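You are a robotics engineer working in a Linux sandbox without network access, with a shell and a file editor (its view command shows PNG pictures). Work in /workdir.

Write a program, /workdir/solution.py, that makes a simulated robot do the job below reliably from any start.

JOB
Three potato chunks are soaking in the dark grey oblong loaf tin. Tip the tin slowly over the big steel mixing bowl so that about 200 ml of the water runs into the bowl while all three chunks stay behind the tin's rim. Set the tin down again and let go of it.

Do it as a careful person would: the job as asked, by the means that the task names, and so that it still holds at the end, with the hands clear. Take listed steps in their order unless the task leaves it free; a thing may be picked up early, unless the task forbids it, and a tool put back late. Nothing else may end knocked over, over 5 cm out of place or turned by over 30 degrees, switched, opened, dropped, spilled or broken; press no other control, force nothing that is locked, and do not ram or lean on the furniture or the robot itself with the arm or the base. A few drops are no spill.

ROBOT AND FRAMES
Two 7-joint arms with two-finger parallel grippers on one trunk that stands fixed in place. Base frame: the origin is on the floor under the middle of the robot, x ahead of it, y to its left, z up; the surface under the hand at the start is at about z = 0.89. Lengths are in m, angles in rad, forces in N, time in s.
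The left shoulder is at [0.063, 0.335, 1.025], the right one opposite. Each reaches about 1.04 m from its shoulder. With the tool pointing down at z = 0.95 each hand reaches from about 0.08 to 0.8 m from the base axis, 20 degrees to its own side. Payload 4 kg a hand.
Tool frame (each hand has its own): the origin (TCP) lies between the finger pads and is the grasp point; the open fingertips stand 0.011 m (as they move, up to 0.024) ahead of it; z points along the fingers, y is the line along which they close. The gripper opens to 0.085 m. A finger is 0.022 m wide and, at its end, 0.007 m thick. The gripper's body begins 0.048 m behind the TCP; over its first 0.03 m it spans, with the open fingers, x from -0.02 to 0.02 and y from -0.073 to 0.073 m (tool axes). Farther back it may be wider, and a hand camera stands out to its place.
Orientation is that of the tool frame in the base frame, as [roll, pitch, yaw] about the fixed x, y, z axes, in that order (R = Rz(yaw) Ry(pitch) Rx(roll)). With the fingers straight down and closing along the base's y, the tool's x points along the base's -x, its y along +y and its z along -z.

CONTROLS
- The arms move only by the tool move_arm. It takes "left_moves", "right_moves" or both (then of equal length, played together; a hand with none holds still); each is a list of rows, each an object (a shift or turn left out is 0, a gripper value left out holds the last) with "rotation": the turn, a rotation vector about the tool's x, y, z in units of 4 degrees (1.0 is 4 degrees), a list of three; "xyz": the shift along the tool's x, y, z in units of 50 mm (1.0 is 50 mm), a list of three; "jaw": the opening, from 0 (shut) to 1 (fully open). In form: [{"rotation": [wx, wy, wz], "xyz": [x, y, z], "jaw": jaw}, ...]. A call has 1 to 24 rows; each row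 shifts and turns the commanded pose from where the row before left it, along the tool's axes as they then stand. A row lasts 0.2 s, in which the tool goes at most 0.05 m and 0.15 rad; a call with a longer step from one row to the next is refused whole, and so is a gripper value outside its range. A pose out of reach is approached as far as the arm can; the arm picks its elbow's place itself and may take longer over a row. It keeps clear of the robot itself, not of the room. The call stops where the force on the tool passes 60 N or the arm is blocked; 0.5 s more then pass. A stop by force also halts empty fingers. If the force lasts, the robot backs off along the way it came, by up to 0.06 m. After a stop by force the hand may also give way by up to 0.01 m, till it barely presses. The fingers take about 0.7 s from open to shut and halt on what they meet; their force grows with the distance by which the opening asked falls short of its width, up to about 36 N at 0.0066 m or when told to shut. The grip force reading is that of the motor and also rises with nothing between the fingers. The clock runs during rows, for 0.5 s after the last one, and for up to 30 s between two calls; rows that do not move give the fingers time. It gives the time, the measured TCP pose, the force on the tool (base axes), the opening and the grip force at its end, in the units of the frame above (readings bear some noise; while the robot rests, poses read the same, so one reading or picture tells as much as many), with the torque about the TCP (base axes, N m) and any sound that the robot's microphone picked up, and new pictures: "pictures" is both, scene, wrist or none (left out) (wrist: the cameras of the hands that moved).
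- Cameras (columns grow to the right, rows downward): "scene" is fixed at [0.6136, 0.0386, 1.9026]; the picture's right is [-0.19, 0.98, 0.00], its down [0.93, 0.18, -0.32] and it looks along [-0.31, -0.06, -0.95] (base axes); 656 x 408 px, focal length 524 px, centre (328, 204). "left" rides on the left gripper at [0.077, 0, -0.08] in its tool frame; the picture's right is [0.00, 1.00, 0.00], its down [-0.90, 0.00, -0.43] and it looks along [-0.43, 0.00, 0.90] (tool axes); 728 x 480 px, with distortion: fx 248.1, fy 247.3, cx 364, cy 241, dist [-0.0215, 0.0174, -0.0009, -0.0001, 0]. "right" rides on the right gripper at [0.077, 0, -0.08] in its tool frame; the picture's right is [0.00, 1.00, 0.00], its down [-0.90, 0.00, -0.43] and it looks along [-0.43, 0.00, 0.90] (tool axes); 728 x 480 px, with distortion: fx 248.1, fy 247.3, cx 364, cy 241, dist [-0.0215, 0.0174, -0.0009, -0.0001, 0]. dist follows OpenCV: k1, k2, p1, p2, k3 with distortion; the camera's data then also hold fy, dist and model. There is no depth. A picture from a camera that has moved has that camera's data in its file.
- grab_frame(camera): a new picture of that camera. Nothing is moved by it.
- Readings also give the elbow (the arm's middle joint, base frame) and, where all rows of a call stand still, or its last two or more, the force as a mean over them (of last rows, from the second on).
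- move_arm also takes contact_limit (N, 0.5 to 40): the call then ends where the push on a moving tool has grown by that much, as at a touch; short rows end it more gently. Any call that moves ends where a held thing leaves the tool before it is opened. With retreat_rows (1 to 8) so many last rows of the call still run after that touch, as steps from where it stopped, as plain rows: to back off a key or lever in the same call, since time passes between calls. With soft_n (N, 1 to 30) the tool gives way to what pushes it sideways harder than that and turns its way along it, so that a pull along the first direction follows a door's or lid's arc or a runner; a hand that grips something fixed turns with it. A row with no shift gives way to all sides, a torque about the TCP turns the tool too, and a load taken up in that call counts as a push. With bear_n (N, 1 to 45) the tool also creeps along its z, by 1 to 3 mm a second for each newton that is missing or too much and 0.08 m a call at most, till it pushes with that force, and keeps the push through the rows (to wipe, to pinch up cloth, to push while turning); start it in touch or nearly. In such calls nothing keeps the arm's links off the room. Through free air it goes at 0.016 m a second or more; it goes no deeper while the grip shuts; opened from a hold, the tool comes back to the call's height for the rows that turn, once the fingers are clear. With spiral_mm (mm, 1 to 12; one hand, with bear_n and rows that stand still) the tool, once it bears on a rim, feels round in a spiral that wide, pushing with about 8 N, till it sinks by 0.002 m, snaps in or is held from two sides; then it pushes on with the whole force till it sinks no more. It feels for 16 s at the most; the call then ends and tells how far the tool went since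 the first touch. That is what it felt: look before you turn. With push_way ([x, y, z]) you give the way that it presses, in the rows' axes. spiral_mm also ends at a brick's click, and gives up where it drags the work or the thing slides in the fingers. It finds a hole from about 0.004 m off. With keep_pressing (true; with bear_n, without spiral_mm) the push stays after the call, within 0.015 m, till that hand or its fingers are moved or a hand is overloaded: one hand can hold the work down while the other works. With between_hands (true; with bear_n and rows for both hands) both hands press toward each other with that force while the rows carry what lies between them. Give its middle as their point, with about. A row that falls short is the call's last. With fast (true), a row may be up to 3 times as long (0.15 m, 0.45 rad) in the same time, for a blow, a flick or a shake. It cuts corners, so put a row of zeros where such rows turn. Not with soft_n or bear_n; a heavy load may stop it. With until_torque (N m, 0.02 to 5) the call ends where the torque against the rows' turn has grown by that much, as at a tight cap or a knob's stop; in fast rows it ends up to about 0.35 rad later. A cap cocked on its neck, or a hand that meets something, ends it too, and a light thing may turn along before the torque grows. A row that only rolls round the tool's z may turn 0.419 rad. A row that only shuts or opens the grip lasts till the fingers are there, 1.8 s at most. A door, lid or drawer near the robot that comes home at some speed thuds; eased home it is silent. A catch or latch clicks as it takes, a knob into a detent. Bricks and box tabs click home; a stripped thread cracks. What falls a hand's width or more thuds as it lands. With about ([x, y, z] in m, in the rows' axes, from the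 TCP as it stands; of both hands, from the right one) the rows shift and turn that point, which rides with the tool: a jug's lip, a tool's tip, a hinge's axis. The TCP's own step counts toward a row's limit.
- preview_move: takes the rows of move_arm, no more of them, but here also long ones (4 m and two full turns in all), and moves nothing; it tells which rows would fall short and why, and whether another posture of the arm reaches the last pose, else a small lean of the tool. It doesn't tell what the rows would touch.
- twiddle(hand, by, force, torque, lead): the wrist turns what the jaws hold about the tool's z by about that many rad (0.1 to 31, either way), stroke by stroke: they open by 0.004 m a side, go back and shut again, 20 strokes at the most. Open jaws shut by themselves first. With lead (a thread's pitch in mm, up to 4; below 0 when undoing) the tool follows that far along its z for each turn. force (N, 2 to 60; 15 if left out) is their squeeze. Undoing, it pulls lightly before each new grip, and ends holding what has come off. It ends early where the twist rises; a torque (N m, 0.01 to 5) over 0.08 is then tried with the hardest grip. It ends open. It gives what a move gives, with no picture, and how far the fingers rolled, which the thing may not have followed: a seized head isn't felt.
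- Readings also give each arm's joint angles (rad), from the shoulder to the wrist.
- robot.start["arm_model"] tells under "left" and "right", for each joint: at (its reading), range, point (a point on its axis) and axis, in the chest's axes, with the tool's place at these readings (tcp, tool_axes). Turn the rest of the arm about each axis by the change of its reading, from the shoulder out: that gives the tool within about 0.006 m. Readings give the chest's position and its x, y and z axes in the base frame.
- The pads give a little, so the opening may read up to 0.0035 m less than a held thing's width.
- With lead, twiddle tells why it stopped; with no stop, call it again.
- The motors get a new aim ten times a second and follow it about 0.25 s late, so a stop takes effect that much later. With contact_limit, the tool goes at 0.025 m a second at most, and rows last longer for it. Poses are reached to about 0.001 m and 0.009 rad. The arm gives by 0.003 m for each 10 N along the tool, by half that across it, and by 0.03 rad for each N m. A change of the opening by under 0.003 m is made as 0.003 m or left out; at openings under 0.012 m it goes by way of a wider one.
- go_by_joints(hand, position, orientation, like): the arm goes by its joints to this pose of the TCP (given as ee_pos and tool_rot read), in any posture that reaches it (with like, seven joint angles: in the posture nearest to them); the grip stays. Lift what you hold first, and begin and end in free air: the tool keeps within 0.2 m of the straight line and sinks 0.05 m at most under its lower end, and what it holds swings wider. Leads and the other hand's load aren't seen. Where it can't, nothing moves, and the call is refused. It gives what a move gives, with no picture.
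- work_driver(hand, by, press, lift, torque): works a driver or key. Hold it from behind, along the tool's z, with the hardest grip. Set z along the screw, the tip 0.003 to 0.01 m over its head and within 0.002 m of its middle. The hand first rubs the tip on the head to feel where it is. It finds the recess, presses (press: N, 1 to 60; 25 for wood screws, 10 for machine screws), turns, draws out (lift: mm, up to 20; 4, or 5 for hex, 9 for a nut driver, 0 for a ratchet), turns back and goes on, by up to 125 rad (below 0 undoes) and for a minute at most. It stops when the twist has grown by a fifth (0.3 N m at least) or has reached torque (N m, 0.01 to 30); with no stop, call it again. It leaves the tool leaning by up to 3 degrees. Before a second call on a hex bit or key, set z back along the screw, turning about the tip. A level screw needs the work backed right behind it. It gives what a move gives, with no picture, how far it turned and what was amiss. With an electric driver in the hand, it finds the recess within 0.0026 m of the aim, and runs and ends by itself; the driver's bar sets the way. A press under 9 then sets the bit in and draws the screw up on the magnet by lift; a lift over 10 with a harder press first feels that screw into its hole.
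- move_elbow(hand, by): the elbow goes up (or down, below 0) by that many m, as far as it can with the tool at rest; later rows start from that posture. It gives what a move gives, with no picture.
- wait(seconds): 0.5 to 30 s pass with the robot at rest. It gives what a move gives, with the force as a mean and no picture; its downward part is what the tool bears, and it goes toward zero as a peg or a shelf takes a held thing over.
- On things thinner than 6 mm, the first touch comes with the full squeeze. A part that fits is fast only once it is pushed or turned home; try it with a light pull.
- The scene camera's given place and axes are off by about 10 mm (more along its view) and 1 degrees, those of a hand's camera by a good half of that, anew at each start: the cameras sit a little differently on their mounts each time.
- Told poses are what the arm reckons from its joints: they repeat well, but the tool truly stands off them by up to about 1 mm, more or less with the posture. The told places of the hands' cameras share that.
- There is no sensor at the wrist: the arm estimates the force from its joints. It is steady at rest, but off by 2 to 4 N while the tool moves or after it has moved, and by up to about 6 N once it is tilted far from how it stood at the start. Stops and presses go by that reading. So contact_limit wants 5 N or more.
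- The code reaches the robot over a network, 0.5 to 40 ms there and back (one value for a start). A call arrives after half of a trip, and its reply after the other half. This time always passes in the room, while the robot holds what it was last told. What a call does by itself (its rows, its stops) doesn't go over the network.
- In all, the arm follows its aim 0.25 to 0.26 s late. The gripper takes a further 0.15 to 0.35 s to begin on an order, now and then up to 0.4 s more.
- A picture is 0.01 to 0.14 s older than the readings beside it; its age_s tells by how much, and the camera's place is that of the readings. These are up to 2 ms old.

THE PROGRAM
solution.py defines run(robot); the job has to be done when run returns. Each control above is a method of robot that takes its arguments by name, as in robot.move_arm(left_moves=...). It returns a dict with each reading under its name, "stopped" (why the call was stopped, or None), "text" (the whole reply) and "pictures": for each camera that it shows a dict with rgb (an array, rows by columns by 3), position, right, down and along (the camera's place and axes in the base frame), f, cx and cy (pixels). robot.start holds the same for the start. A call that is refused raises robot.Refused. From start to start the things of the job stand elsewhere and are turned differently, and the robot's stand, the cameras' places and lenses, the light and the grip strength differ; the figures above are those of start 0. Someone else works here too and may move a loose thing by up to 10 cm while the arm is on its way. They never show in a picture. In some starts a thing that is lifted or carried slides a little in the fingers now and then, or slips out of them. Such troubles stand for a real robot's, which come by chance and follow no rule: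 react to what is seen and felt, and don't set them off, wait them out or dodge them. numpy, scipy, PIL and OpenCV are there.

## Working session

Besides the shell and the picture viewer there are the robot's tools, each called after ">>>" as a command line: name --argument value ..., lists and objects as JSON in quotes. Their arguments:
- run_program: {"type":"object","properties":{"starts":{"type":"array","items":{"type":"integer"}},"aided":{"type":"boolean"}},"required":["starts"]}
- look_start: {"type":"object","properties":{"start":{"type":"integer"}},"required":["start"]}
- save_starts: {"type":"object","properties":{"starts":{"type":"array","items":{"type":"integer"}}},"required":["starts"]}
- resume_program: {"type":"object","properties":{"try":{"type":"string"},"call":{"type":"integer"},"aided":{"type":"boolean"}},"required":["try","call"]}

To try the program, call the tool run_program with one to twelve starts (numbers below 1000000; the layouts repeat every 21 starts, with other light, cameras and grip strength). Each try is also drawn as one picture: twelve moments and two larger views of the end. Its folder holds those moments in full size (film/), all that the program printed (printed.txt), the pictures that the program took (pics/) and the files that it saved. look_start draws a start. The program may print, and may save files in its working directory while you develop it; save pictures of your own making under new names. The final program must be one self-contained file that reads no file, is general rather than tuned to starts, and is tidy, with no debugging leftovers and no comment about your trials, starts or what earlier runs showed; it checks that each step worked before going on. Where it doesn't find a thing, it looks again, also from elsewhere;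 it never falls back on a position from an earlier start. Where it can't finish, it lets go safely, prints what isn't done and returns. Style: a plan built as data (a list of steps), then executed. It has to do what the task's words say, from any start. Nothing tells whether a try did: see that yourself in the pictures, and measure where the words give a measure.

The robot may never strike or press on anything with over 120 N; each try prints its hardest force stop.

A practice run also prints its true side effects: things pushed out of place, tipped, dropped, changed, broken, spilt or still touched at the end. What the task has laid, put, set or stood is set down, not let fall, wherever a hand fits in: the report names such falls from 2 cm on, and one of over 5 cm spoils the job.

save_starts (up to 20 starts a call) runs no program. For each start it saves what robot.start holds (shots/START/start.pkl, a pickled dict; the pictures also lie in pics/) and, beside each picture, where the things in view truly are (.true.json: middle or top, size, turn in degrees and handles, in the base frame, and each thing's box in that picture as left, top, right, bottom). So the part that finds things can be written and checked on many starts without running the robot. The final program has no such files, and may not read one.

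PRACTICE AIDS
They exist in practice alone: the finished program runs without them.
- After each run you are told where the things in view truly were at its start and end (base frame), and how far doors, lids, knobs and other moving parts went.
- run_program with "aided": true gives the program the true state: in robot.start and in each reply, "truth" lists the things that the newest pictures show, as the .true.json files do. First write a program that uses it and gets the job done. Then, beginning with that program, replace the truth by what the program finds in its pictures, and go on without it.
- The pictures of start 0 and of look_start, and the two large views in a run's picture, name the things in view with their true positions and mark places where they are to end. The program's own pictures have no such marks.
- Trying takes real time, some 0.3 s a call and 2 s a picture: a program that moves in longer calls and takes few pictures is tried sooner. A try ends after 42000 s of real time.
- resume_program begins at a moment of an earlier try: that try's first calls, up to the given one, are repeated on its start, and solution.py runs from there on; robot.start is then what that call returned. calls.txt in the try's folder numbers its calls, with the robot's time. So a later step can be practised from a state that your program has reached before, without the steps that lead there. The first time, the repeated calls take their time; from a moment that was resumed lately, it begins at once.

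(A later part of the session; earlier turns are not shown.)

```bash
cd /workdir; ls; ls dev; cat dev/p1_vision.py
```

```text
dev
pics
runs
shots
solution.py
start0
e1.py
e2.py
e3.py
e4.py
g1.py
g2.py
g3.py
g4.py
g5.py
g6.py
l1.png
lib.py
m.png
m2.png
ml.py
mont.py
p1_vision.py
r1.png
s1.png
s2.png
sheet.py
t1.py
t2.py
vis.py
x3.pkl
z.png
zoom.py
"""Pour about 200 ml of water from the loaf tin into the mixing bowl and keep the chunks in the tin."""

from dataclasses import dataclass

import cv2
import numpy as np
from scipy.ndimage import gaussian_filter, gaussian_filter1d, map_coordinates
from scipy.optimize import brentq, least_squares
from scipy.spatial.transform import Rotation

COUNTER_Z = 0.89
UP = np.array([0.0, 0.0, 1.0])

# The tin, in its own frame: origin under its middle, x along its length. Half sizes in m.
TIN_HEIGHT = 0.070
RIM_OUTER = (0.125, 0.065)
RIM_INNER = (0.117, 0.057)
FLOOR_HALF = (0.0965, 0.0466)
FLOOR_Z = 0.002

BOWL_HEIGHT = 0.124
BOWL_RADIUS = 0.129


# ---------------------------------------------------------------- poses

def turn(axis, degrees):
    return Rotation.from_rotvec(np.radians(degrees) * np.asarray(axis, float)).as_matrix()


def unit(v):
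    return v / np.linalg.norm(v, axis=-1, keepdims=True)


@dataclass
class Pose:
    p: np.ndarray
    R: np.ndarray

    def __call__(self, points):
        return np.asarray(points) @ self.R.T + self.p

    def __mul__(self, other):
        return Pose(self(other.p), self.R @ other.R)

    def inverse(self):
        return Pose(-self.R.T @ self.p, self.R.T)

    def shifted(self, by):
        return Pose(self.p + by, self.R)

    def nudged(self, six):
        """This pose after a shift and a turn along its own axes."""
        return self * Pose(np.asarray(six[:3]), Rotation.from_rotvec(six[3:]).as_matrix())

    def gap(self, other):
        """Distance (m) and angle (degrees) to another pose."""
        angle = Rotation.from_matrix(self.R.T @ other.R).magnitude()
        return np.linalg.norm(other.p - self.p), np.degrees(angle)

    def towards(self, other, share):
        spin = Rotation.from_matrix(self.R.T @ other.R).as_rotvec()
        return Pose(self.p + share * (other.p - self.p), self.R @ Rotation.from_rotvec(share * spin).as_matrix())

    @property
    def yaw(self):
        return np.degrees(np.arctan2(self.R[1, 0], self.R[0, 0]))

    @property
    def tilt(self):
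        return np.degrees(np.arccos(np.clip(self.R[2, 2], -1, 1)))


def on_counter(x, y, yaw=0.0):
    return Pose(np.array([x, y, COUNTER_Z]), turn(UP, yaw))


# ---------------------------------------------------------------- pictures

class View:
    """A picture with its camera. `mount` corrects the camera's told place."""

    def __init__(self, picture, mount=np.zeros(6)):
        self.picture = picture
        self.rgb = np.ascontiguousarray(picture["rgb"])
        grey = self.rgb.astype(np.float32).mean(axis=2)
        self.grey = gaussian_filter(grey, 0.7)
        u, _, vt = np.linalg.svd(np.column_stack([picture[k] for k in ("right", "down", "along")]))
        self.told = Pose(np.asarray(picture["position"], float), u @ vt)
        self.camera = self.told.nudged(mount)

    def project(self, points, camera=None):
        camera = camera or self.camera
        c = (points - camera.p) @ camera.R
        depth = np.maximum(c[..., 2], 1e-3)
        x, y = np.clip(c[..., 0] / depth, -3, 3), np.clip(c[..., 1] / depth, -3, 3)
        pic = self.picture
        if pic.get("dist") is not None:
            k1, k2, p1, p2, k3 = pic["dist"]
            r2 = x * x + y * y
            gain = 1 + r2 * (k1 + r2 * (k2 + r2 * k3))
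            x, y = (x * gain + 2 * p1 * x * y + p2 * (r2 + 2 * x * x),
                    y * gain + p1 * (r2 + 2 * y * y) + 2 * p2 * x * y)
        return np.stack([pic["cx"] + pic["f"] * x, pic["cy"] + pic.get("fy", pic["f"]) * y], axis=-1)

    def shows(self, pixels, margin=3):
        height, width = self.grey.shape
        return np.all((pixels > margin) & (pixels < np.array([width, height]) - 1 - margin), axis=-1)

    def sample(self, pixels, image=None, order=1):
        image = self.grey if image is None else image
        return map_coordinates(image, [pixels[..., 1], pixels[..., 0]], order=order, mode="nearest")

    def warp(self, points):
        """The colours seen at a grid of points, and which of these lie in the picture."""
        pixels = self.project(points).astype(np.float32)
        return cv2.remap(self.rgb, pixels[..., 0], pixels[..., 1], cv2.INTER_LINEAR), self.shows(pixels)

    def edges(self, points, tangents, reach, camera=None):
        """The strongest edge across an outline at each point: (found, pixel, direction across)."""
        pixels = self.project(points, camera)
        ahead = self.project(points + 1e-3 * tangents, camera) - pixels
        across = unit(np.column_stack([ahead[:, 1], -ahead[:, 0]]) + 1e-9)
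        steps = np.arange(-reach, reach + 0.01, 0.25)
        along = unit(ahead + 1e-9)
        line = pixels[:, None] + steps[None, :, None] * across[:, None]
        profile = sum(self.sample(line + k * along[:, None]) for k in (-1.5, 0, 1.5)) / 3
        slope = np.abs(gaussian_filter1d(profile, 2.0, axis=1, order=1, mode="nearest")) / 0.25
        best = np.clip(slope.argmax(axis=1), 1, len(steps) - 2)
        left, peak, right = (slope[np.arange(len(best)), best + k] for k in (-1, 0, 1))
        found = (np.abs(steps[best]) < reach - 0.6) & (peak > 1.5) & self.shows(pixels, reach + 2)
        offset = steps[best] + 0.125 * (right - left) / np.maximum(2 * peak - left - right, 1e-6)
        return found, pixels + np.where(found, offset, 0)[:, None] * across, across


def plane_grid(xs, ys, z):
    return np.stack(np.broadcast_arrays(xs[:, None], ys[None, :], z), axis=-1)


def rectangle(half, corner, z, spacing=0.004):
    """Points on the straight parts of a rounded rectangle, with their directions and side numbers."""
    points, tangents, sides = [], [], []
    for side, (axis, sign) in enumerate([(1, 1), (1, -1), (0, 1), (0, -1)]):
        extent = half[1 - axis] - corner
        run = np.linspace(-extent, extent, int(2 * extent / spacing) + 1)
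        p = np.full((len(run), 3), z)
        p[:, axis], p[:, 1 - axis] = sign * half[axis], run
        points.append(p)
        tangents.append(np.tile(np.eye(3)[1 - axis], (len(run), 1)))
        sides.append(np.full(len(run), side))
    return np.vstack(points), np.vstack(tangents), np.concatenate(sides)


def circle(radius, z, count=120):
    angle = np.linspace(0, 2 * np.pi, count, endpoint=False)
    points = np.column_stack([radius * np.cos(angle), radius * np.sin(angle), np.full(count, z)])
    return points, np.column_stack([-np.sin(angle), np.cos(angle), np.zeros(count)]), np.arange(count) * 4 // count


def joined(*outlines):
    return tuple(np.concatenate(parts) for parts in zip(*outlines))


TIN_RIM = joined(rectangle(RIM_INNER, 0.012, TIN_HEIGHT), rectangle(RIM_OUTER, 0.018, TIN_HEIGHT - 0.001))
BOWL_RIM = circle(BOWL_RADIUS, BOWL_HEIGHT)


def fit_outline(views, outline, place, spread, reaches):
    """Fit an outline to the edges in some views.

    `place(x, view)` gives the thing's pose and the camera's for the unknowns x, which are expected
    within `spread` of zero. Returns x and, for each view, which outline points lie on an edge.
    """
    points, tangents, _ = outline
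    x = np.zeros(len(spread))
    for reach in reaches:
        seen = []
        for view in views:
            thing, camera = place(x, view)
            seen.append(view.edges(thing(points), tangents @ thing.R.T, reach, camera))

        def misses(x):
            result = []
            for view, (_, pixels, across) in zip(views, seen):
                thing, camera = place(x, view)
                result.append(((view.project(thing(points), camera) - pixels) * across).sum(axis=1))
            return result

        scale = max(0.4, reach / 5)

        def cost(x):
            miss = np.concatenate([m[s[0]] for m, s in zip(misses(x), seen)]) / scale
            return np.concatenate([np.sign(miss) * np.sqrt(np.log1p(miss ** 2)), x / spread])

        x = least_squares(cost, x, x_scale=spread, max_nfev=25).x
    return x, [s[0] & (np.abs(m) < 0.9) for m, s in zip(misses(x), seen)]


# ---------------------------------------------------------------- finding the tin and the bowl

GRID = 0.002
GRID_X = np.arange(0.10, 0.95, GRID)
GRID_Y = np.arange(-0.60, 0.60, GRID)


def edge_map(view, z):
    """Gradients of the picture laid on the level z, each of a length below 1."""
    colours, visible = view.warp(plane_grid(GRID_X, GRID_Y, z))
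    level = np.log(colours.astype(np.float32).mean(axis=2) + 15)
    gradient = np.stack([gaussian_filter(level, 1.0, order=order) for order in ((1, 0), (0, 1))], axis=-1)
    return gradient / (np.linalg.norm(gradient, axis=-1, keepdims=True) + 0.03) * visible[..., None]


def chunk_mask(colours):
    r, g, b = np.moveaxis(colours.astype(np.float32), -1, 0)
    return (g > 0.76 * r) & (g < 1.1 * r) & (b < 0.72 * g) & (g > 70)


def chunk_area(view, tin):
    """The area (m^2) of potato colour seen inside the tin."""
    step = 0.001
    floor = plane_grid(np.arange(-0.112, 0.112, step), np.arange(-0.052, 0.052, step), 0.025)
    colours, visible = view.warp(tin(floor))
    grey = np.median(colours.reshape(-1, 3), axis=0) + 1.0
    return np.count_nonzero(chunk_mask(colours * (grey.mean() / grey)) & visible) * step ** 2


def search_tin(view):
    """Rough poses at which four rim edges show, the best first."""
    gradient = edge_map(view, COUNTER_Z + TIN_HEIGHT)
    size = int(np.hypot(*gradient.shape[:2]))
    middle = (np.array(gradient.shape[1::-1]) - 1) / 2
    guesses = []
    for yaw in np.arange(-90, 90, 3):
        c, s = np.cos(np.radians(yaw)), np.sin(np.radians(yaw))
        back = np.array([[c, s], [-s, c]])
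        back = np.column_stack([back, middle - back @ [size / 2, size / 2]])
        turned = cv2.warpAffine(gradient, back, (size, size), flags=cv2.INTER_LINEAR | cv2.WARP_INVERSE_MAP)
        score = 1.0
        for axis, direction in enumerate([(c, s), (-s, c)]):
            length = int(2 * (RIM_INNER[1 - axis] - 0.012) / GRID) | 1
            box, slack = ((length, 1), (3, 1)) if axis == 0 else ((1, length), (1, 3))
            lines = cv2.dilate(np.abs(cv2.blur(turned @ np.float32(direction), box)), np.ones(slack, np.uint8))
            for sign in (1, -1):
                inner, outer = (np.roll(lines, sign * round(half[axis] / GRID), axis) for half in (RIM_INNER, RIM_OUTER))
                score = score * (inner + outer + 2 * np.minimum(inner, outer))
        row, column = np.unravel_index(score.argmax(), score.shape)
        j, i = back @ [column, row, 1]
        guesses.append((score[row, column] ** 0.25, on_counter(GRID_X[0] + i * GRID, GRID_Y[0] + j * GRID, yaw)))
    return [pose for _, pose in sorted(guesses, key=lambda guess: -guess[0])]


def refine_tin(view, guess):
    """The tin's pose near a guess, or None. Shifted starts keep the rim's two edges from being swapped."""
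    spread = np.array([0.006, 0.006, 0.006, 0.012, 0.012, 0.04])
    best, best_share = None, 0.5
    for dx, dy, dz in ((0, 0, 0), (0, 0, 1), (0, 0, -1), (1, 0, 0), (-1, 0, 0), (0, 1, 0), (0, -1, 0)):
        start = guess.nudged([0.003 * dx, 0.003 * dy, 0.007 * dz, 0, 0, 0])
        x, (hits,) = fit_outline([view], TIN_RIM, lambda x, v: (start.nudged(x), v.camera), spread, (3.5, 2.5, 2))
        sides = [hits[TIN_RIM[2] == side].mean() for side in range(4)]
        if np.mean(sides) > best_share and min(sides) > 0.15:
            best, best_share = start.nudged(x), np.mean(sides)
        if best_share > 0.9:
            break
    return best


def find_tin(view):
    """The tin's pose as this view shows it, or None. It is the rim that has potato inside."""
    for guess in [g for g in search_tin(view) if 0.0012 < chunk_area(view, g) < 0.008][:2]:
        tin = refine_tin(view, guess)
        if tin is not None:
            return tin
    return None


def find_bowl(view):
    """The bowl's pose as this view shows it, or None. It is the only circle of that size."""
    gradient = edge_map(view, COUNTER_Z + BOWL_HEIGHT)
    gx, gy = gradient[..., 0], gradient[..., 1]
    span = np.arange(-70, 71) * GRID
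    radius, angle = np.hypot(span[:, None], span[None, :]), np.arctan2(span[None, :], span[:, None])
    ring = np.exp(-0.5 * ((radius - BOWL_RADIUS + 0.003) / 0.004) ** 2)
    ring /= ring.sum()
    score = sum(cv2.filter2D(channel, -1, np.float32(ring * weight), borderType=cv2.BORDER_CONSTANT)
                for channel, weight in ((gx * gx - gy * gy, np.cos(2 * angle)), (2 * gx * gy, np.sin(2 * angle))))
    i, j = np.unravel_index(score.argmax(), score.shape)
    return refine_bowl(view, on_counter(GRID_X[i], GRID_Y[j])) if score[i, j] > 0.18 else None


def refine_bowl(view, guess):
    """The bowl's pose near a guess, or None. The rim's outer edge is the largest circle that fits."""
    sight = view.camera.p - guess([0, 0, BOWL_HEIGHT])
    spread = np.array([0.004, 0.004, 0.004])
    fits = []
    for nearer in np.arange(-0.06, 0.061, 0.02):
        start = guess.shifted(nearer * sight)
        x, (hits,) = fit_outline([view], BOWL_RIM, lambda x, v: (start.shifted(x), v.camera), spread, (3.5, 2))
        fits.append((hits.mean(), start.shifted(x)))
    most = max(share for share, _ in fits)
    if most < 0.35:
        return None
    return max((pose for share, pose in fits if share > 0.8 * most), key=lambda pose: pose.p[2])


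# ---------------------------------------------------------------- measuring the water

def cavity_half(z):
    """Half length and half width of the tin's inside at the height z."""
    share = np.asarray(z) / TIN_HEIGHT
    return [floor + (rim - floor) * share for floor, rim in zip(FLOOR_HALF, RIM_INNER)]


def cavity_cells(size=0.002):
    axes = [np.arange(-half + size / 2, half, size) for half in RIM_INNER]
    x, y, z = np.meshgrid(*axes, np.arange(FLOOR_Z + size / 2, TIN_HEIGHT, size), indexing="ij")
    a, b = cavity_half(z)
    weight = np.clip((a - np.abs(x)) / size + 0.5, 0, 1) * np.clip((b - np.abs(y)) / size + 0.5, 0, 1)
    inside = weight > 0
    return np.column_stack([x[inside], y[inside], z[inside]]), weight[inside] * size ** 3 * 1e6, size


CELLS, CELL_ML, CELL_SIZE = cavity_cells()
LIP = np.array([-RIM_INNER[0] + 0.002, -RIM_INNER[1] + 0.004, TIN_HEIGHT])
LIP_HEAD = 0.001


def volume_below(up, level):
    """The ml of the tin's inside that lie under a plane."""
    return float(CELL_ML @ np.clip((level - CELLS @ up) / CELL_SIZE + 0.5, 0, 1))


def volume_kept(R):
    """The ml that the tin, turned by R, holds behind its lip."""
    return volume_below(R[2], LIP @ R[2] + LIP_HEAD)


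def water_tone(view):
    """An image in which water stands out from grey metal: it is lighter and a little greener."""
    r, g, b = np.moveaxis(np.log(view.rgb.astype(np.float32) + 10), -1, 0)
    return gaussian_filter((r + g + b) / 3, 0.6), gaussian_filter((g + b) / 2 - r, 0.8)


def water_level(view, tin):
    """The height of the water's edge on the walls of the standing tin, or None."""
    light, green = water_tone(view)
    heights = np.arange(0.006, 0.060, 0.0002)
    half = cavity_half(heights[:, None])
    steps, weights = [], []
    for axis, sign in ((0, 1), (0, -1), (1, 1), (1, -1)):
        run = np.linspace(-1, 1, 41) * (half[1 - axis] - 0.014)
        wall = np.empty(run.shape + (3,))
        wall[..., axis], wall[..., 1 - axis], wall[..., 2] = sign * half[axis], run, heights[:, None]
        pixels = view.project(tin(wall))
        pitch = np.linalg.norm(pixels[-1, 20] - pixels[0, 20]) / len(heights)
        tone = view.sample(pixels, light + green, order=3)
        steps.append(np.median(-gaussian_filter1d(tone, 0.5 / pitch, axis=0, order=1, mode="nearest"), axis=1) / pitch)
        weights.append(pitch ** 2)
    steps, weights = np.array(steps), np.array(weights)
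    agreement = np.log(np.clip(steps, 0.004, 0.08)).mean(axis=0)
    best = agreement.argmax()
    if agreement[best] < np.log(0.015):
        return None
    near = np.abs(heights - heights[best]) < 0.0025
    weights = weights * np.clip(steps[:, near].max(axis=1), 0.001, 0.04)
    return float(np.average(heights[near][steps[:, near].argmax(axis=1)], weights=weights))
```

```bash
cd /workdir; cat dev/lib.py; cat dev/e4.py
```

```text
import numpy as np, pickle, cv2
from scipy.spatial.transform import Rotation as Rot
np.set_printoptions(precision=4,suppress=True,linewidth=200)
DOWN=np.diag([-1.,1,-1])
def rv(v): return Rot.from_rotvec(v).as_matrix()
def Rx(d): return rv([np.radians(d),0,0])
def Ry(d): return rv([0,np.radians(d),0])
def Rz(d): return rv([0,0,np.radians(d)])
class Bot:
    def __init__(s,robot):
        s.r=robot; s.last=robot.start; s.log=[]; s.cmd={}
        for h in('left','right'): s.cmd[h]=s.pose(h)
    def pose(s,h):
        return np.array(s.last[h+'_ee_pos'],float),Rot.from_euler('xyz',s.last[h+'_tool_rot']).as_matrix()
    def note(s,r,tag=''):
        if 'left_ee_pos' in r or 'right_ee_pos' in r: s.last={**s.last,**r}
        s.log.append((tag,r,dict(s.cmd)))
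        if r.get('stopped'): print('STOPPED',tag,r['stopped'])
        return r
    def path(s,h,poses,jaw=None,tag='',**kw):
        rows=[];p,R=s.pose(h)
        for q,Q in poses:
            row={'xyz':(R.T@(q-p)/0.05).tolist(),'rotation':(Rot.from_matrix(R.T@Q).as_rotvec()/np.radians(4)).tolist()}
            if jaw is not None: row['jaw']=jaw
            rows.append(row);p,R=q,Q
        pics=kw.pop('pictures',None)
        for i in range(0,len(rows),24):
            k=dict(kw)
            if pics and i+24>=len(rows): k['pictures']=pics
            r=s.r.move_arm(**{h+'_moves':rows[i:i+24]},**k)
            s.cmd[h]=poses[min(i+24,len(rows))-1]
            s.note(r,tag)
            if r.get('stopped'):
                s.cmd[h]=s.pose(h);break
        return r
    def go(s,h,q,Q=None,v=0.03,w=0.1,ease=False,**kw):
        p,R=s.pose(h); q=np.array(q,float); Q=s.cmd[h][1] if Q is None else Q
        d=Rot.from_matrix(R.T@Q).as_rotvec()
        n=max(1,int(np.ceil(max(np.linalg.norm(q-p)/v,np.linalg.norm(d)/w)*(1.6 if ease else 1))))
        t=np.arange(1,n+1)/n
        if ease: t=(1-np.cos(np.pi*t))/2
        return s.path(h,[(p+(q-p)*k,R@rv(d*k)) for k in t],**kw)
    def jaw(s,h,j,tag='jaw',**kw): return s.note(s.r.move_arm(**{h+'_moves':[{'jaw':j}]},**kw),tag)
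    def wait(s,t,tag='wait'): return s.note(s.r.wait(seconds=t),tag)
    def grab(s,c,tag='grab'): return s.note(s.r.grab_frame(camera=c),tag)
    def show(s,h,tag=''):
        p,R=s.pose(h);q,Q=s.cmd[h];r=s.last
        print(f"{tag:12s} t={r['clock']:.1f} dp={np.round((p-q)*1000,1)} dr={np.round(np.degrees(Rot.from_matrix(R@Q.T).as_rotvec()),2)} F={r[h+'_force']} M={r[h+'_moment']} w={r[h+'_width']} g={r[h+'_grasp_force']}",{k:v for k,v in s.log[-1][1].items() if 'sound' in k or 'hear' in k})
    def save(s,n='log.pkl'): pickle.dump(s.log,open(n,'wb'))
def truth(r,name): return [t for t in r['truth'] if t['name']==name] if isinstance(r['truth'],list) else [t for t in r['truth']['things'] if t['name']==name]
def look_pose(cam,target,up):
    """tool pose that puts the hand camera at cam, looking at target; picture's up ~ up"""
    a=np.array(target,float)-cam;a/=np.linalg.norm(a)
    r=np.cross(a,up);r/=np.linalg.norm(r);d=np.cross(a,r)
    Ct=np.column_stack([[0,1,0],[-0.9026,0,-0.4305],[-0.4305,0,0.9026]])
    R=np.column_stack([r,d,a])@Ct.T
    return np.array(cam)-R@[0.077,0,-0.08],R
def tiltR(deg,az):
    d=np.array([-np.cos(np.radians(az)),-np.sin(np.radians(az)),0]);return rv(np.cross([0,0,1],d)*np.radians(deg))
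def run(robot):
    b=Bot(robot)
    t0=truth(robot.start,'loaf tin')[0]; tin=np.array(t0['centre']);bowl=np.array(truth(robot.start,'steel mixing bowl')[0]['centre'])
    h='left';F=Rz(180)@DOWN
    def shot(h,cam,tg,up,tag):
        p,R=look_pose(np.array(cam),tg,up);b.go(h,p,R,w=0.14);b.wait(1);b.grab(h,tag);b.show(h,tag)
    b.go('right',[bowl[0]-0.02,bowl[1]-0.05,1.25],Rz(-90)@DOWN,w=0.14)
    shot('right',bowl+[0,0,0.25],bowl,[0,1,0],'bowl0')
    b.go('right',[bowl[0],bowl[1]-0.13,1.2],F,w=0.14,jaw=0.45)
    b.go(h,tin+[0,0.06,0.22],Rz(90)@DOWN,w=0.14)
    shot(h,tin+[0,0,0.22],tin,[0,-1,0],'level0_90')
    shot(h,tin+[0,0,0.22],tin,[1,0,0],'level0')
    shot(h,tin+[0.0,-0.05,0.2],tin+[0,0.02,0],[1,0,0],'level0b')
    shot(h,tin+[0.0,0.16,0.10],tin,[1,0,0],'side')
    b.go(h,tin+[0,0.06,0.2],F)
    Rb=Rx(16)@F
    Gb=np.array([bowl[0],bowl[1]-0.124+0.022*np.tan(np.radians(16)),0.993])
    b.go('right',Gb-Rb[:,2]*0.08,Rb);b.go('right',Gb,Rb,v=0.01);b.jaw('right',0);b.show('right','bowl grip')
    r=b.go('right',b.pose('right')[0]+[0,0,0.03],v=0.005,pictures='wrist');b.show('right','bowl up');print(truth(r,'steel mixing bowl'))
    lean,z=16,0.938
    R=Rx(-lean)@F
    G=np.array([tin[0]-0.02,tin[1]+0.0605-(0.96-z)*np.tan(np.radians(lean)),z])
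    b.go(h,G-R[:,2]*0.1,R,jaw=0.45); b.go(h,G,R,v=0.01)
    b.jaw(h,0);b.show(h,'shut');b.wait(1);b.grab(h,'held0')
    G,R=b.pose(h)
    lip0=tin+[-0.118,-0.056,0.035]
    def tool(lip,Q): return lip+Q@(G-lip0),Q@R
    b.go(h,G+[0,0,0.19],v=0.012,ease=True);b.wait(1);b.show(h,'up')
    L=np.array([bowl[0]+0.0,bowl[1]+0.0,1.14])
    r=b.go(h,*tool(L,np.eye(3)),v=0.015,ease=True);b.wait(3);r=b.grab(h,'held1');print(truth(r,'loaf tin'))
    az=25;prev=0
    def weigh(n,dt=2):
        return [round(b.wait(dt)['right_mean force'][2],2) for k in range(n)]
    print('tare',weigh(4))
    lipz=lambda x: L-[0,0,0.04*min(x,22)/22]
    for a in[15,18,20,22,24,26,28,30]:
        n=int((a-prev)*2)
        poses=[tool(lipz(x),tiltR(x,az)) for x in np.linspace(prev,a,n+1)[1:]];prev=a
        r=b.path(h,poses);f0=r['right_force'][2]
        print(a,f0,weigh(6))
        if a in(18,24,30):
            r=b.grab('left',f'tilt{a}');print('   ',[(t['centre'],t['yaw'],t['tilt']) for t in truth(r,'loaf tin')+truth(r,'potato chunk') if t['centre'][1]>-0.3])
    poses=[tool(lipz(x),tiltR(x,az)) for x in np.linspace(prev,0,30)[1:]]
    b.path(h,poses);print('back',weigh(3));b.grab(h,'held2')
    b.go(h,G+[0,0,0.19],R,v=0.015,ease=True)
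    b.go(h,G+[0,0,0.01],R,v=0.012,ease=True);b.go(h,G,R,v=0.003);b.show(h,'set')
    b.jaw(h,0.45);b.go(h,G-R[:,2]*0.1,R);b.jaw(h,1)
    b.go('right',Gb,Rb,v=0.003);b.jaw('right',0.45);b.go('right',Gb-Rb[:,2]*0.15,Rb);b.jaw('right',1)
    shot(h,tin+[0,0,0.22],tin,[1,0,0],'level1')
    shot('right',bowl+[0,0,0.25],bowl,[1,0,0],'bowl1')
    shot('right',bowl+[0,-0.1,0.22],bowl+[0,0,-0.04],[1,0,0],'bowl1b')
    b.go('right',[0.35,-0.35,1.25],F)
    shot(h,bowl+[0,0.3,0.14],bowl,[1,0,0],'bowlside')
    b.save()
```

```bash
cd /workdir; cat dev/vis.py dev/ml.py dev/mont.py dev/t1.py dev/t2.py; cat runs/005_start2/printed.txt | cut -c1-250; ls runs runs/005_start2 runs/005_start2/film; nproc
```

```text
import numpy as np, cv2, json, pickle
from scipy.spatial.transform import Rotation as Rot
from scipy.ndimage import map_coordinates, gaussian_filter
from scipy.optimize import least_squares
np.set_printoptions(precision=4,suppress=True,linewidth=200)
def rv(v): return Rot.from_rotvec(v).as_matrix()
def load(path):
    p=json.load(open(path+'.json')); p={k:(np.array(v) if isinstance(v,list) else v) for k,v in p.items()}
    p['rgb']=cv2.imread(path+'.png')[:,:,::-1].copy(); return p
def camR(p):
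    R=np.column_stack([p['right'],p['down'],p['along']]); u,_,vt=np.linalg.svd(R); return u@vt
def pix(p,c):
    x,y=c[...,0]/c[...,2],c[...,1]/c[...,2]
    if 'dist' in p:
        k1,k2,p1,p2,k3=p['dist']; r2=x*x+y*y; g=1+r2*(k1+r2*(k2+r2*k3))
        x,y=x*g+2*p1*x*y+p2*(r2+2*x*x),y*g+p1*(r2+2*y*y)+2*p2*x*y
    return np.stack([p['cx']+p['f']*x,p['cy']+p.get('fy',p['f'])*y],-1)
def proj(p,X,off=np.zeros(6)):
    c=(X-p['position'])@camR(p)
    return pix(p,(c-off[:3])@rv(off[3:]))
def rrect(a,b,r,z,step=0.004):
    P=[];N=[]
    for sx,sy,a0 in[(1,1,0),(-1,1,90),(-1,-1,180),(1,-1,270)]:
        t=np.radians(a0+np.array([15,45,75])); n=np.c_[np.cos(t),np.sin(t)]
        P+=list(np.array([sx*(a-r),sy*(b-r)])+r*n);N+=list(n)
    for s in(1,-1):
        for u in np.linspace(-1,1,50): P.append([u*(a-r),s*b]);N.append([0,s])
        for u in np.linspace(-1,1,24): P.append([s*a,u*(b-r)]);N.append([s,0])
    P=np.array(P);N=np.array(N)
    return np.c_[P,np.full(len(P),z)],np.c_[N,np.zeros(len(P))]
def rectify(p,z,c,half,res,off=np.zeros(6)):
    xs=np.arange(-half[0],half[0],res);ys=np.arange(-half[1],half[1],res)
    X=np.stack(np.broadcast_arrays(c[0]+xs[:,None],c[1]+ys[None],z),-1)
    uv=proj(p,X,off).astype(np.float32)
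    return cv2.remap(p['rgb'],uv[...,0],uv[...,1],cv2.INTER_CUBIC)
def runpics(run):
    return {t:list(r['pictures'].values())[0] for t,r,c in pickle.load(open(f'runs/{run}/log.pkl','rb')) if r.get('pictures')}
def find_edges(g,u,n,W,pol,th=2.5):
    s=np.arange(-W,W+.01,0.05);q=u[:,None]+s[None,:,None]*n[:,None]
    pr=map_coordinates(g,[q[...,1],q[...,0]],order=3,mode='nearest');d=np.gradient(pr,axis=1)*20
    d=np.abs(d) if pol==0 else d*pol
    j=d.argmax(1);ok=(j>0)&(j<len(s)-1)&(d.max(1)>th)
    return ok,u+s[j][:,None]*n
import sys,pickle,cv2,numpy as np
# ml.py run cols scale gamma tag[@crop]...
run=sys.argv[1];cols,sc,g=int(sys.argv[2]),float(sys.argv[3]),float(sys.argv[4])
L={t:list(r['pictures'].values())[0] for t,r,c in pickle.load(open(f'runs/{run}/log.pkl','rb')) if r.get('pictures')}
ims=[]
for f in sys.argv[5:]:
    c=None
    if '@' in f: f,c=f.split('@');c=list(map(int,c.split(',')))
    im=L[f]['rgb'][:,:,::-1]
    if c: im=im[c[1]:c[3],c[0]:c[2]]
    im=cv2.resize((255*(im/255.)**g).astype(np.uint8),None,fx=sc,fy=sc,interpolation=cv2.INTER_CUBIC)
    cv2.putText(im,f,(3,16),0,0.55,(0,255,255),1);ims.append(im)
H=max(i.shape[0] for i in ims);W=max(i.shape[1] for i in ims)
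ims=[cv2.copyMakeBorder(i,0,H-i.shape[0],0,W-i.shape[1],0) for i in ims]
while len(ims)%cols: ims.append(ims[0]*0)
cv2.imwrite('dev/m.png',np.vstack([np.hstack(ims[i:i+cols]) for i in range(0,len(ims),cols)]))
import sys,cv2,numpy as np
# usage: mont.py out cols scale gamma files...
out,cols,sc,g=sys.argv[1],int(sys.argv[2]),float(sys.argv[3]),float(sys.argv[4])
ims=[]
for f in sys.argv[5:]:
    crop=None
    if '@' in f: f,c=f.split('@'); crop=list(map(int,c.split(',')))
    im=cv2.imread(f)
    if crop: im=im[crop[1]:crop[3],crop[0]:crop[2]]
    im=(255*(im/255.)**g).astype(np.uint8)
    im=cv2.resize(im,None,fx=sc,fy=sc,interpolation=cv2.INTER_CUBIC if sc>1 else cv2.INTER_AREA)
    cv2.putText(im,f.split('/')[-1][:-4],(3,16),0,0.55,(0,255,255),1)
    ims.append(im)
H=max(i.shape[0] for i in ims);W=max(i.shape[1] for i in ims)
ims=[cv2.copyMakeBorder(i,0,H-i.shape[0],0,W-i.shape[1],0) for i in ims]
while len(ims)%cols: ims.append(ims[0]*0)
cv2.imwrite(out,np.vstack([np.hstack(ims[i:i+cols]) for i in range(0,len(ims),cols)]))
import sys,pickle,json,time; sys.path.insert(0,'dev')
from p1_vision import *
np.set_printoptions(precision=1,suppress=True,linewidth=200)
Z=[]
for i in range(14):
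    s=pickle.load(open(f'shots/{i}/start.pkl','rb'));out=f'{i:2d}'
    T={t['name']:t for c in ['left','right','scene'] for t in json.load(open(f'shots/{i}/pics/000_{c}.true.json'))['things']}
    for c in ['left','right','scene']:
        v=View(s['pictures'][c]);t0=time.time();t=find_tin(v);dt=time.time()-t0;b,sc=find_bowl(v)
        e=None if t is None else (t([0,0,0.07])-T['loaf tin']['centre']-[0,0,0.035])*1000
        if t is not None: Z.append((c,e[2]/1000/(v.camera.p[2]-0.96)))
        out+=f" | {c[0]} {e} {'' if t is None else round(t.yaw,1)} B{((b.p-T['steel mixing bowl']['centre'])[:2]*1000).round().astype(int)} {sc:.2f}"
    print(out)
print(dt)
for c in ['left','right','scene']:
    z=[a for k,a in Z if k==c];print(c,np.mean(z),np.std(z),len(z))
import sys,pickle,time; sys.path.insert(0,'dev')
from p1_vision import *
from vis import runpics
np.set_printoptions(precision=1,suppress=True,linewidth=200)
A=runpics('005_start2');B=runpics('002_start2');D=runpics('004_start2')
for n,p in[('l90',A['level0_90']),('l0',A['level0']),('l0b',A['level0b']),('top',B['top']),('back',B['back']),('l1',A['level1']),('empty',D['level1'])]:
    t0=time.time();v=View(p);t=find_tin(v);z=water_level(v,t);print(n,t.p*1000,z,z and volume_below(UP,z),round(time.time()-t0,1))
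for n in['bowl0','bowl1','bowl1b']:
    t0=time.time();print(n,find_bowl(View(A[n])).p*1000,round(time.time()-t0,1))
def tl(d,az): return turn([np.sin(np.radians(az)),-np.cos(np.radians(az)),0],d)
for az in(0,8,12,25):print(az,[(d,round(volume_kept(tl(d,az)))) for d in range(18,52,4)])
bowl0        t=6.5 dp=[-0.1 -0.4  0.6] dr=[-0.    0.08  0.17] F=[1.2, -0.6, 0.0] M=[0.12, -0.02, 0.04] w=0.0851 g=0.1 {}
level0_90    t=15.1 dp=[0.2 0.8 0.6] dr=[ 0.23 -0.19 -0.32] F=[-1.4, -0.9, 1.8] M=[0.18, -0.06, 0.17] w=0.0851 g=0.0 {}
level0       t=20.1 dp=[-0.6  0.  -0.9] dr=[0.02 0.17 0.01] F=[0.1, -0.2, 0.9] M=[0.12, 0.17, -0.07] w=0.0851 g=0.0 {}
level0b      t=22.7 dp=[-0.  -0.1  0.6] dr=[ 0.15 -0.29  0.22] F=[-0.7, -0.9, 1.4] M=[0.11, 0.12, 0.06] w=0.0851 g=0.0 {}
side         t=27.9 dp=[ 0.1 -0.1  0.1] dr=[ 0.07  0.22 -0.1 ] F=[-0.3, -0.3, 0.6] M=[-0.01, 0.22, 0.14] w=0.0851 g=0.0 {}
bowl grip    t=36.1 dp=[-0.7  0.5  0.1] dr=[-0.73  0.11  0.12] F=[2.0, -0.8, -0.6] M=[-0.21, 0.24, 0.06] w=0.0152 g=24.2 {}
bowl up      t=38.6 dp=[-0.2 -0.1 -0.6] dr=[0.94 0.12 0.11] F=[1.9, -0.3, -3.8] M=[-0.26, 0.28, 0.06] w=0.0152 g=24.1 {}
[{'name': 'steel mixing bowl', 'centre': [0.516, -0.139, 0.987], 'size': [0.26, 0.256, 0.125], 'yaw': -100.0, 'tilt': 2, 'foot_top_z': [0.919, 1.056]}]
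shut         t=45.1 dp=[-0.1 -1.3 -2. ] dr=[0.73 0.29 0.11] F=[-2.6, 2.2, 0.6] M=[0.44, -0.71, 0.39] w=0.0077 g=22.8 {}
up           t=55.1 dp=[-0.2  2.7  1.6] dr=[-0.82  0.   -0.11] F=[-2.0, 0.1, -9.7] M=[0.4, 0.07, 0.13] w=0.0077 g=23.0 {}
[{'name': 'loaf tin', 'centre': [0.631, -0.091, 1.105], 'size': [0.25, 0.13, 0.07], 'yaw': 180.0, 'tilt': 0, 'foot_top_z': [1.07, 1.14]}]
tare [-3.34, -3.38, -3.4, -3.38]
15 -2.7 [-2.76, -2.79, -2.81, -2.83, -2.86, -2.89]
18 -3.4 [-3.29, -3.27, -3.26, -3.25, -3.25, -3.24]
    [([0.635, -0.089, 1.115], 179.0, 18), ([0.607, -0.113, 1.087], -170.0, 11), ([0.662, -0.114, 1.102], 173.0, 17), ([0.561, -0.114, 1.07], -168.0, 10)]
20 -3.1 [-3.27, -3.38, -3.47, -3.54, -3.57, -3.57]
22 -4.5 [-4.78, -5.22, -5.35, -5.4, -5.4, -5.42]
24 -4.7 [-4.76, -4.82, -4.84, -4.89, -4.98, -5.03]
    [([0.634, -0.09, 1.121], 178.0, 23), ([0.632, -0.117, 1.098], -164.0, 15), ([0.595, -0.112, 1.085], -170.0, 15), ([0.563, -0.112, 1.07], -171.0, 16)]
26 -5.2 [-5.53, -5.65, -5.72, -5.71, -5.71, -5.73]
28 -4.5 [-4.65, -4.78, -4.85, -4.83, -4.85, -4.91]
30 -4.9 [-4.95, -5.01, -5.04, -5.09, -5.08, -5.06]
    [([0.631, -0.091, 1.135], 177.0, 30), ([0.628, -0.117, 1.109], -162.0, 20), ([0.593, -0.11, 1.094], -173.0, 21), ([0.562, -0.11, 1.077], -178.0, 29)]
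back [-6.66, -6.64, -6.68]
set          t=245.0 dp=[0.1 0.3 0.1] dr=[-0.23 -0.11 -0.17] F=[-1.0, 1.0, -6.0] M=[0.13, 0.07, 0.08] w=0.0077 g=23.4 {}
level1       t=260.5 dp=[-0.1  0.1  0.2] dr=[-0.44  0.    0.07] F=[-1.8, 1.1, 2.4] M=[-0.08, 0.07, -0.08] w=0.0848 g=0.1 {}
bowl1        t=263.7 dp=[ 0.4 -0.2 -0. ] dr=[-0.03  0.17 -0.3 ] F=[2.4, -0.3, -0.1] M=[0.05, 0.26, 0.01] w=0.0851 g=0.0 {}
bowl1b       t=266.6 dp=[0.6 0.2 0. ] dr=[-0.05 -0.2   0.08] F=[0.3, 0.7, -0.2] M=[-0.11, -0.01, 0.05] w=0.0851 g=0.1 {}
bowlside     t=273.3 dp=[-0.   0.3 -0.9] dr=[0.43 0.07 0.14] F=[2.0, 0.0, 1.5] M=[0.11, 0.43, 0.09] w=0.0848 g=0.0 {}
runs:
002_start2
003_start2
004_start2
005_start2

runs/005_start2:
calls.txt
film
film.png
log.pkl
pics
printed.txt
solution.py

runs/005_start2/film:
00_0s.png
01_19s.png
02_39s.png
03_61s.png
04_78s.png
05_96s.png
06_118s.png
07_140s.png
08_167s.png
09_197s.png
10_236s.png
11_273s.png
2
```

View /workdir/start0/pics/000_scene.png

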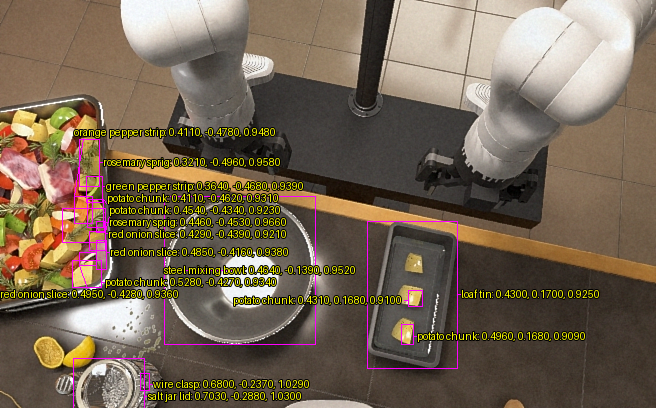

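```bash
cd /workdir; python dev/ml.py 005_start2 2 1.0 1.0 bowl0 bowl1 bowl1b bowlside level0 level1
```

```text
(no output)
```

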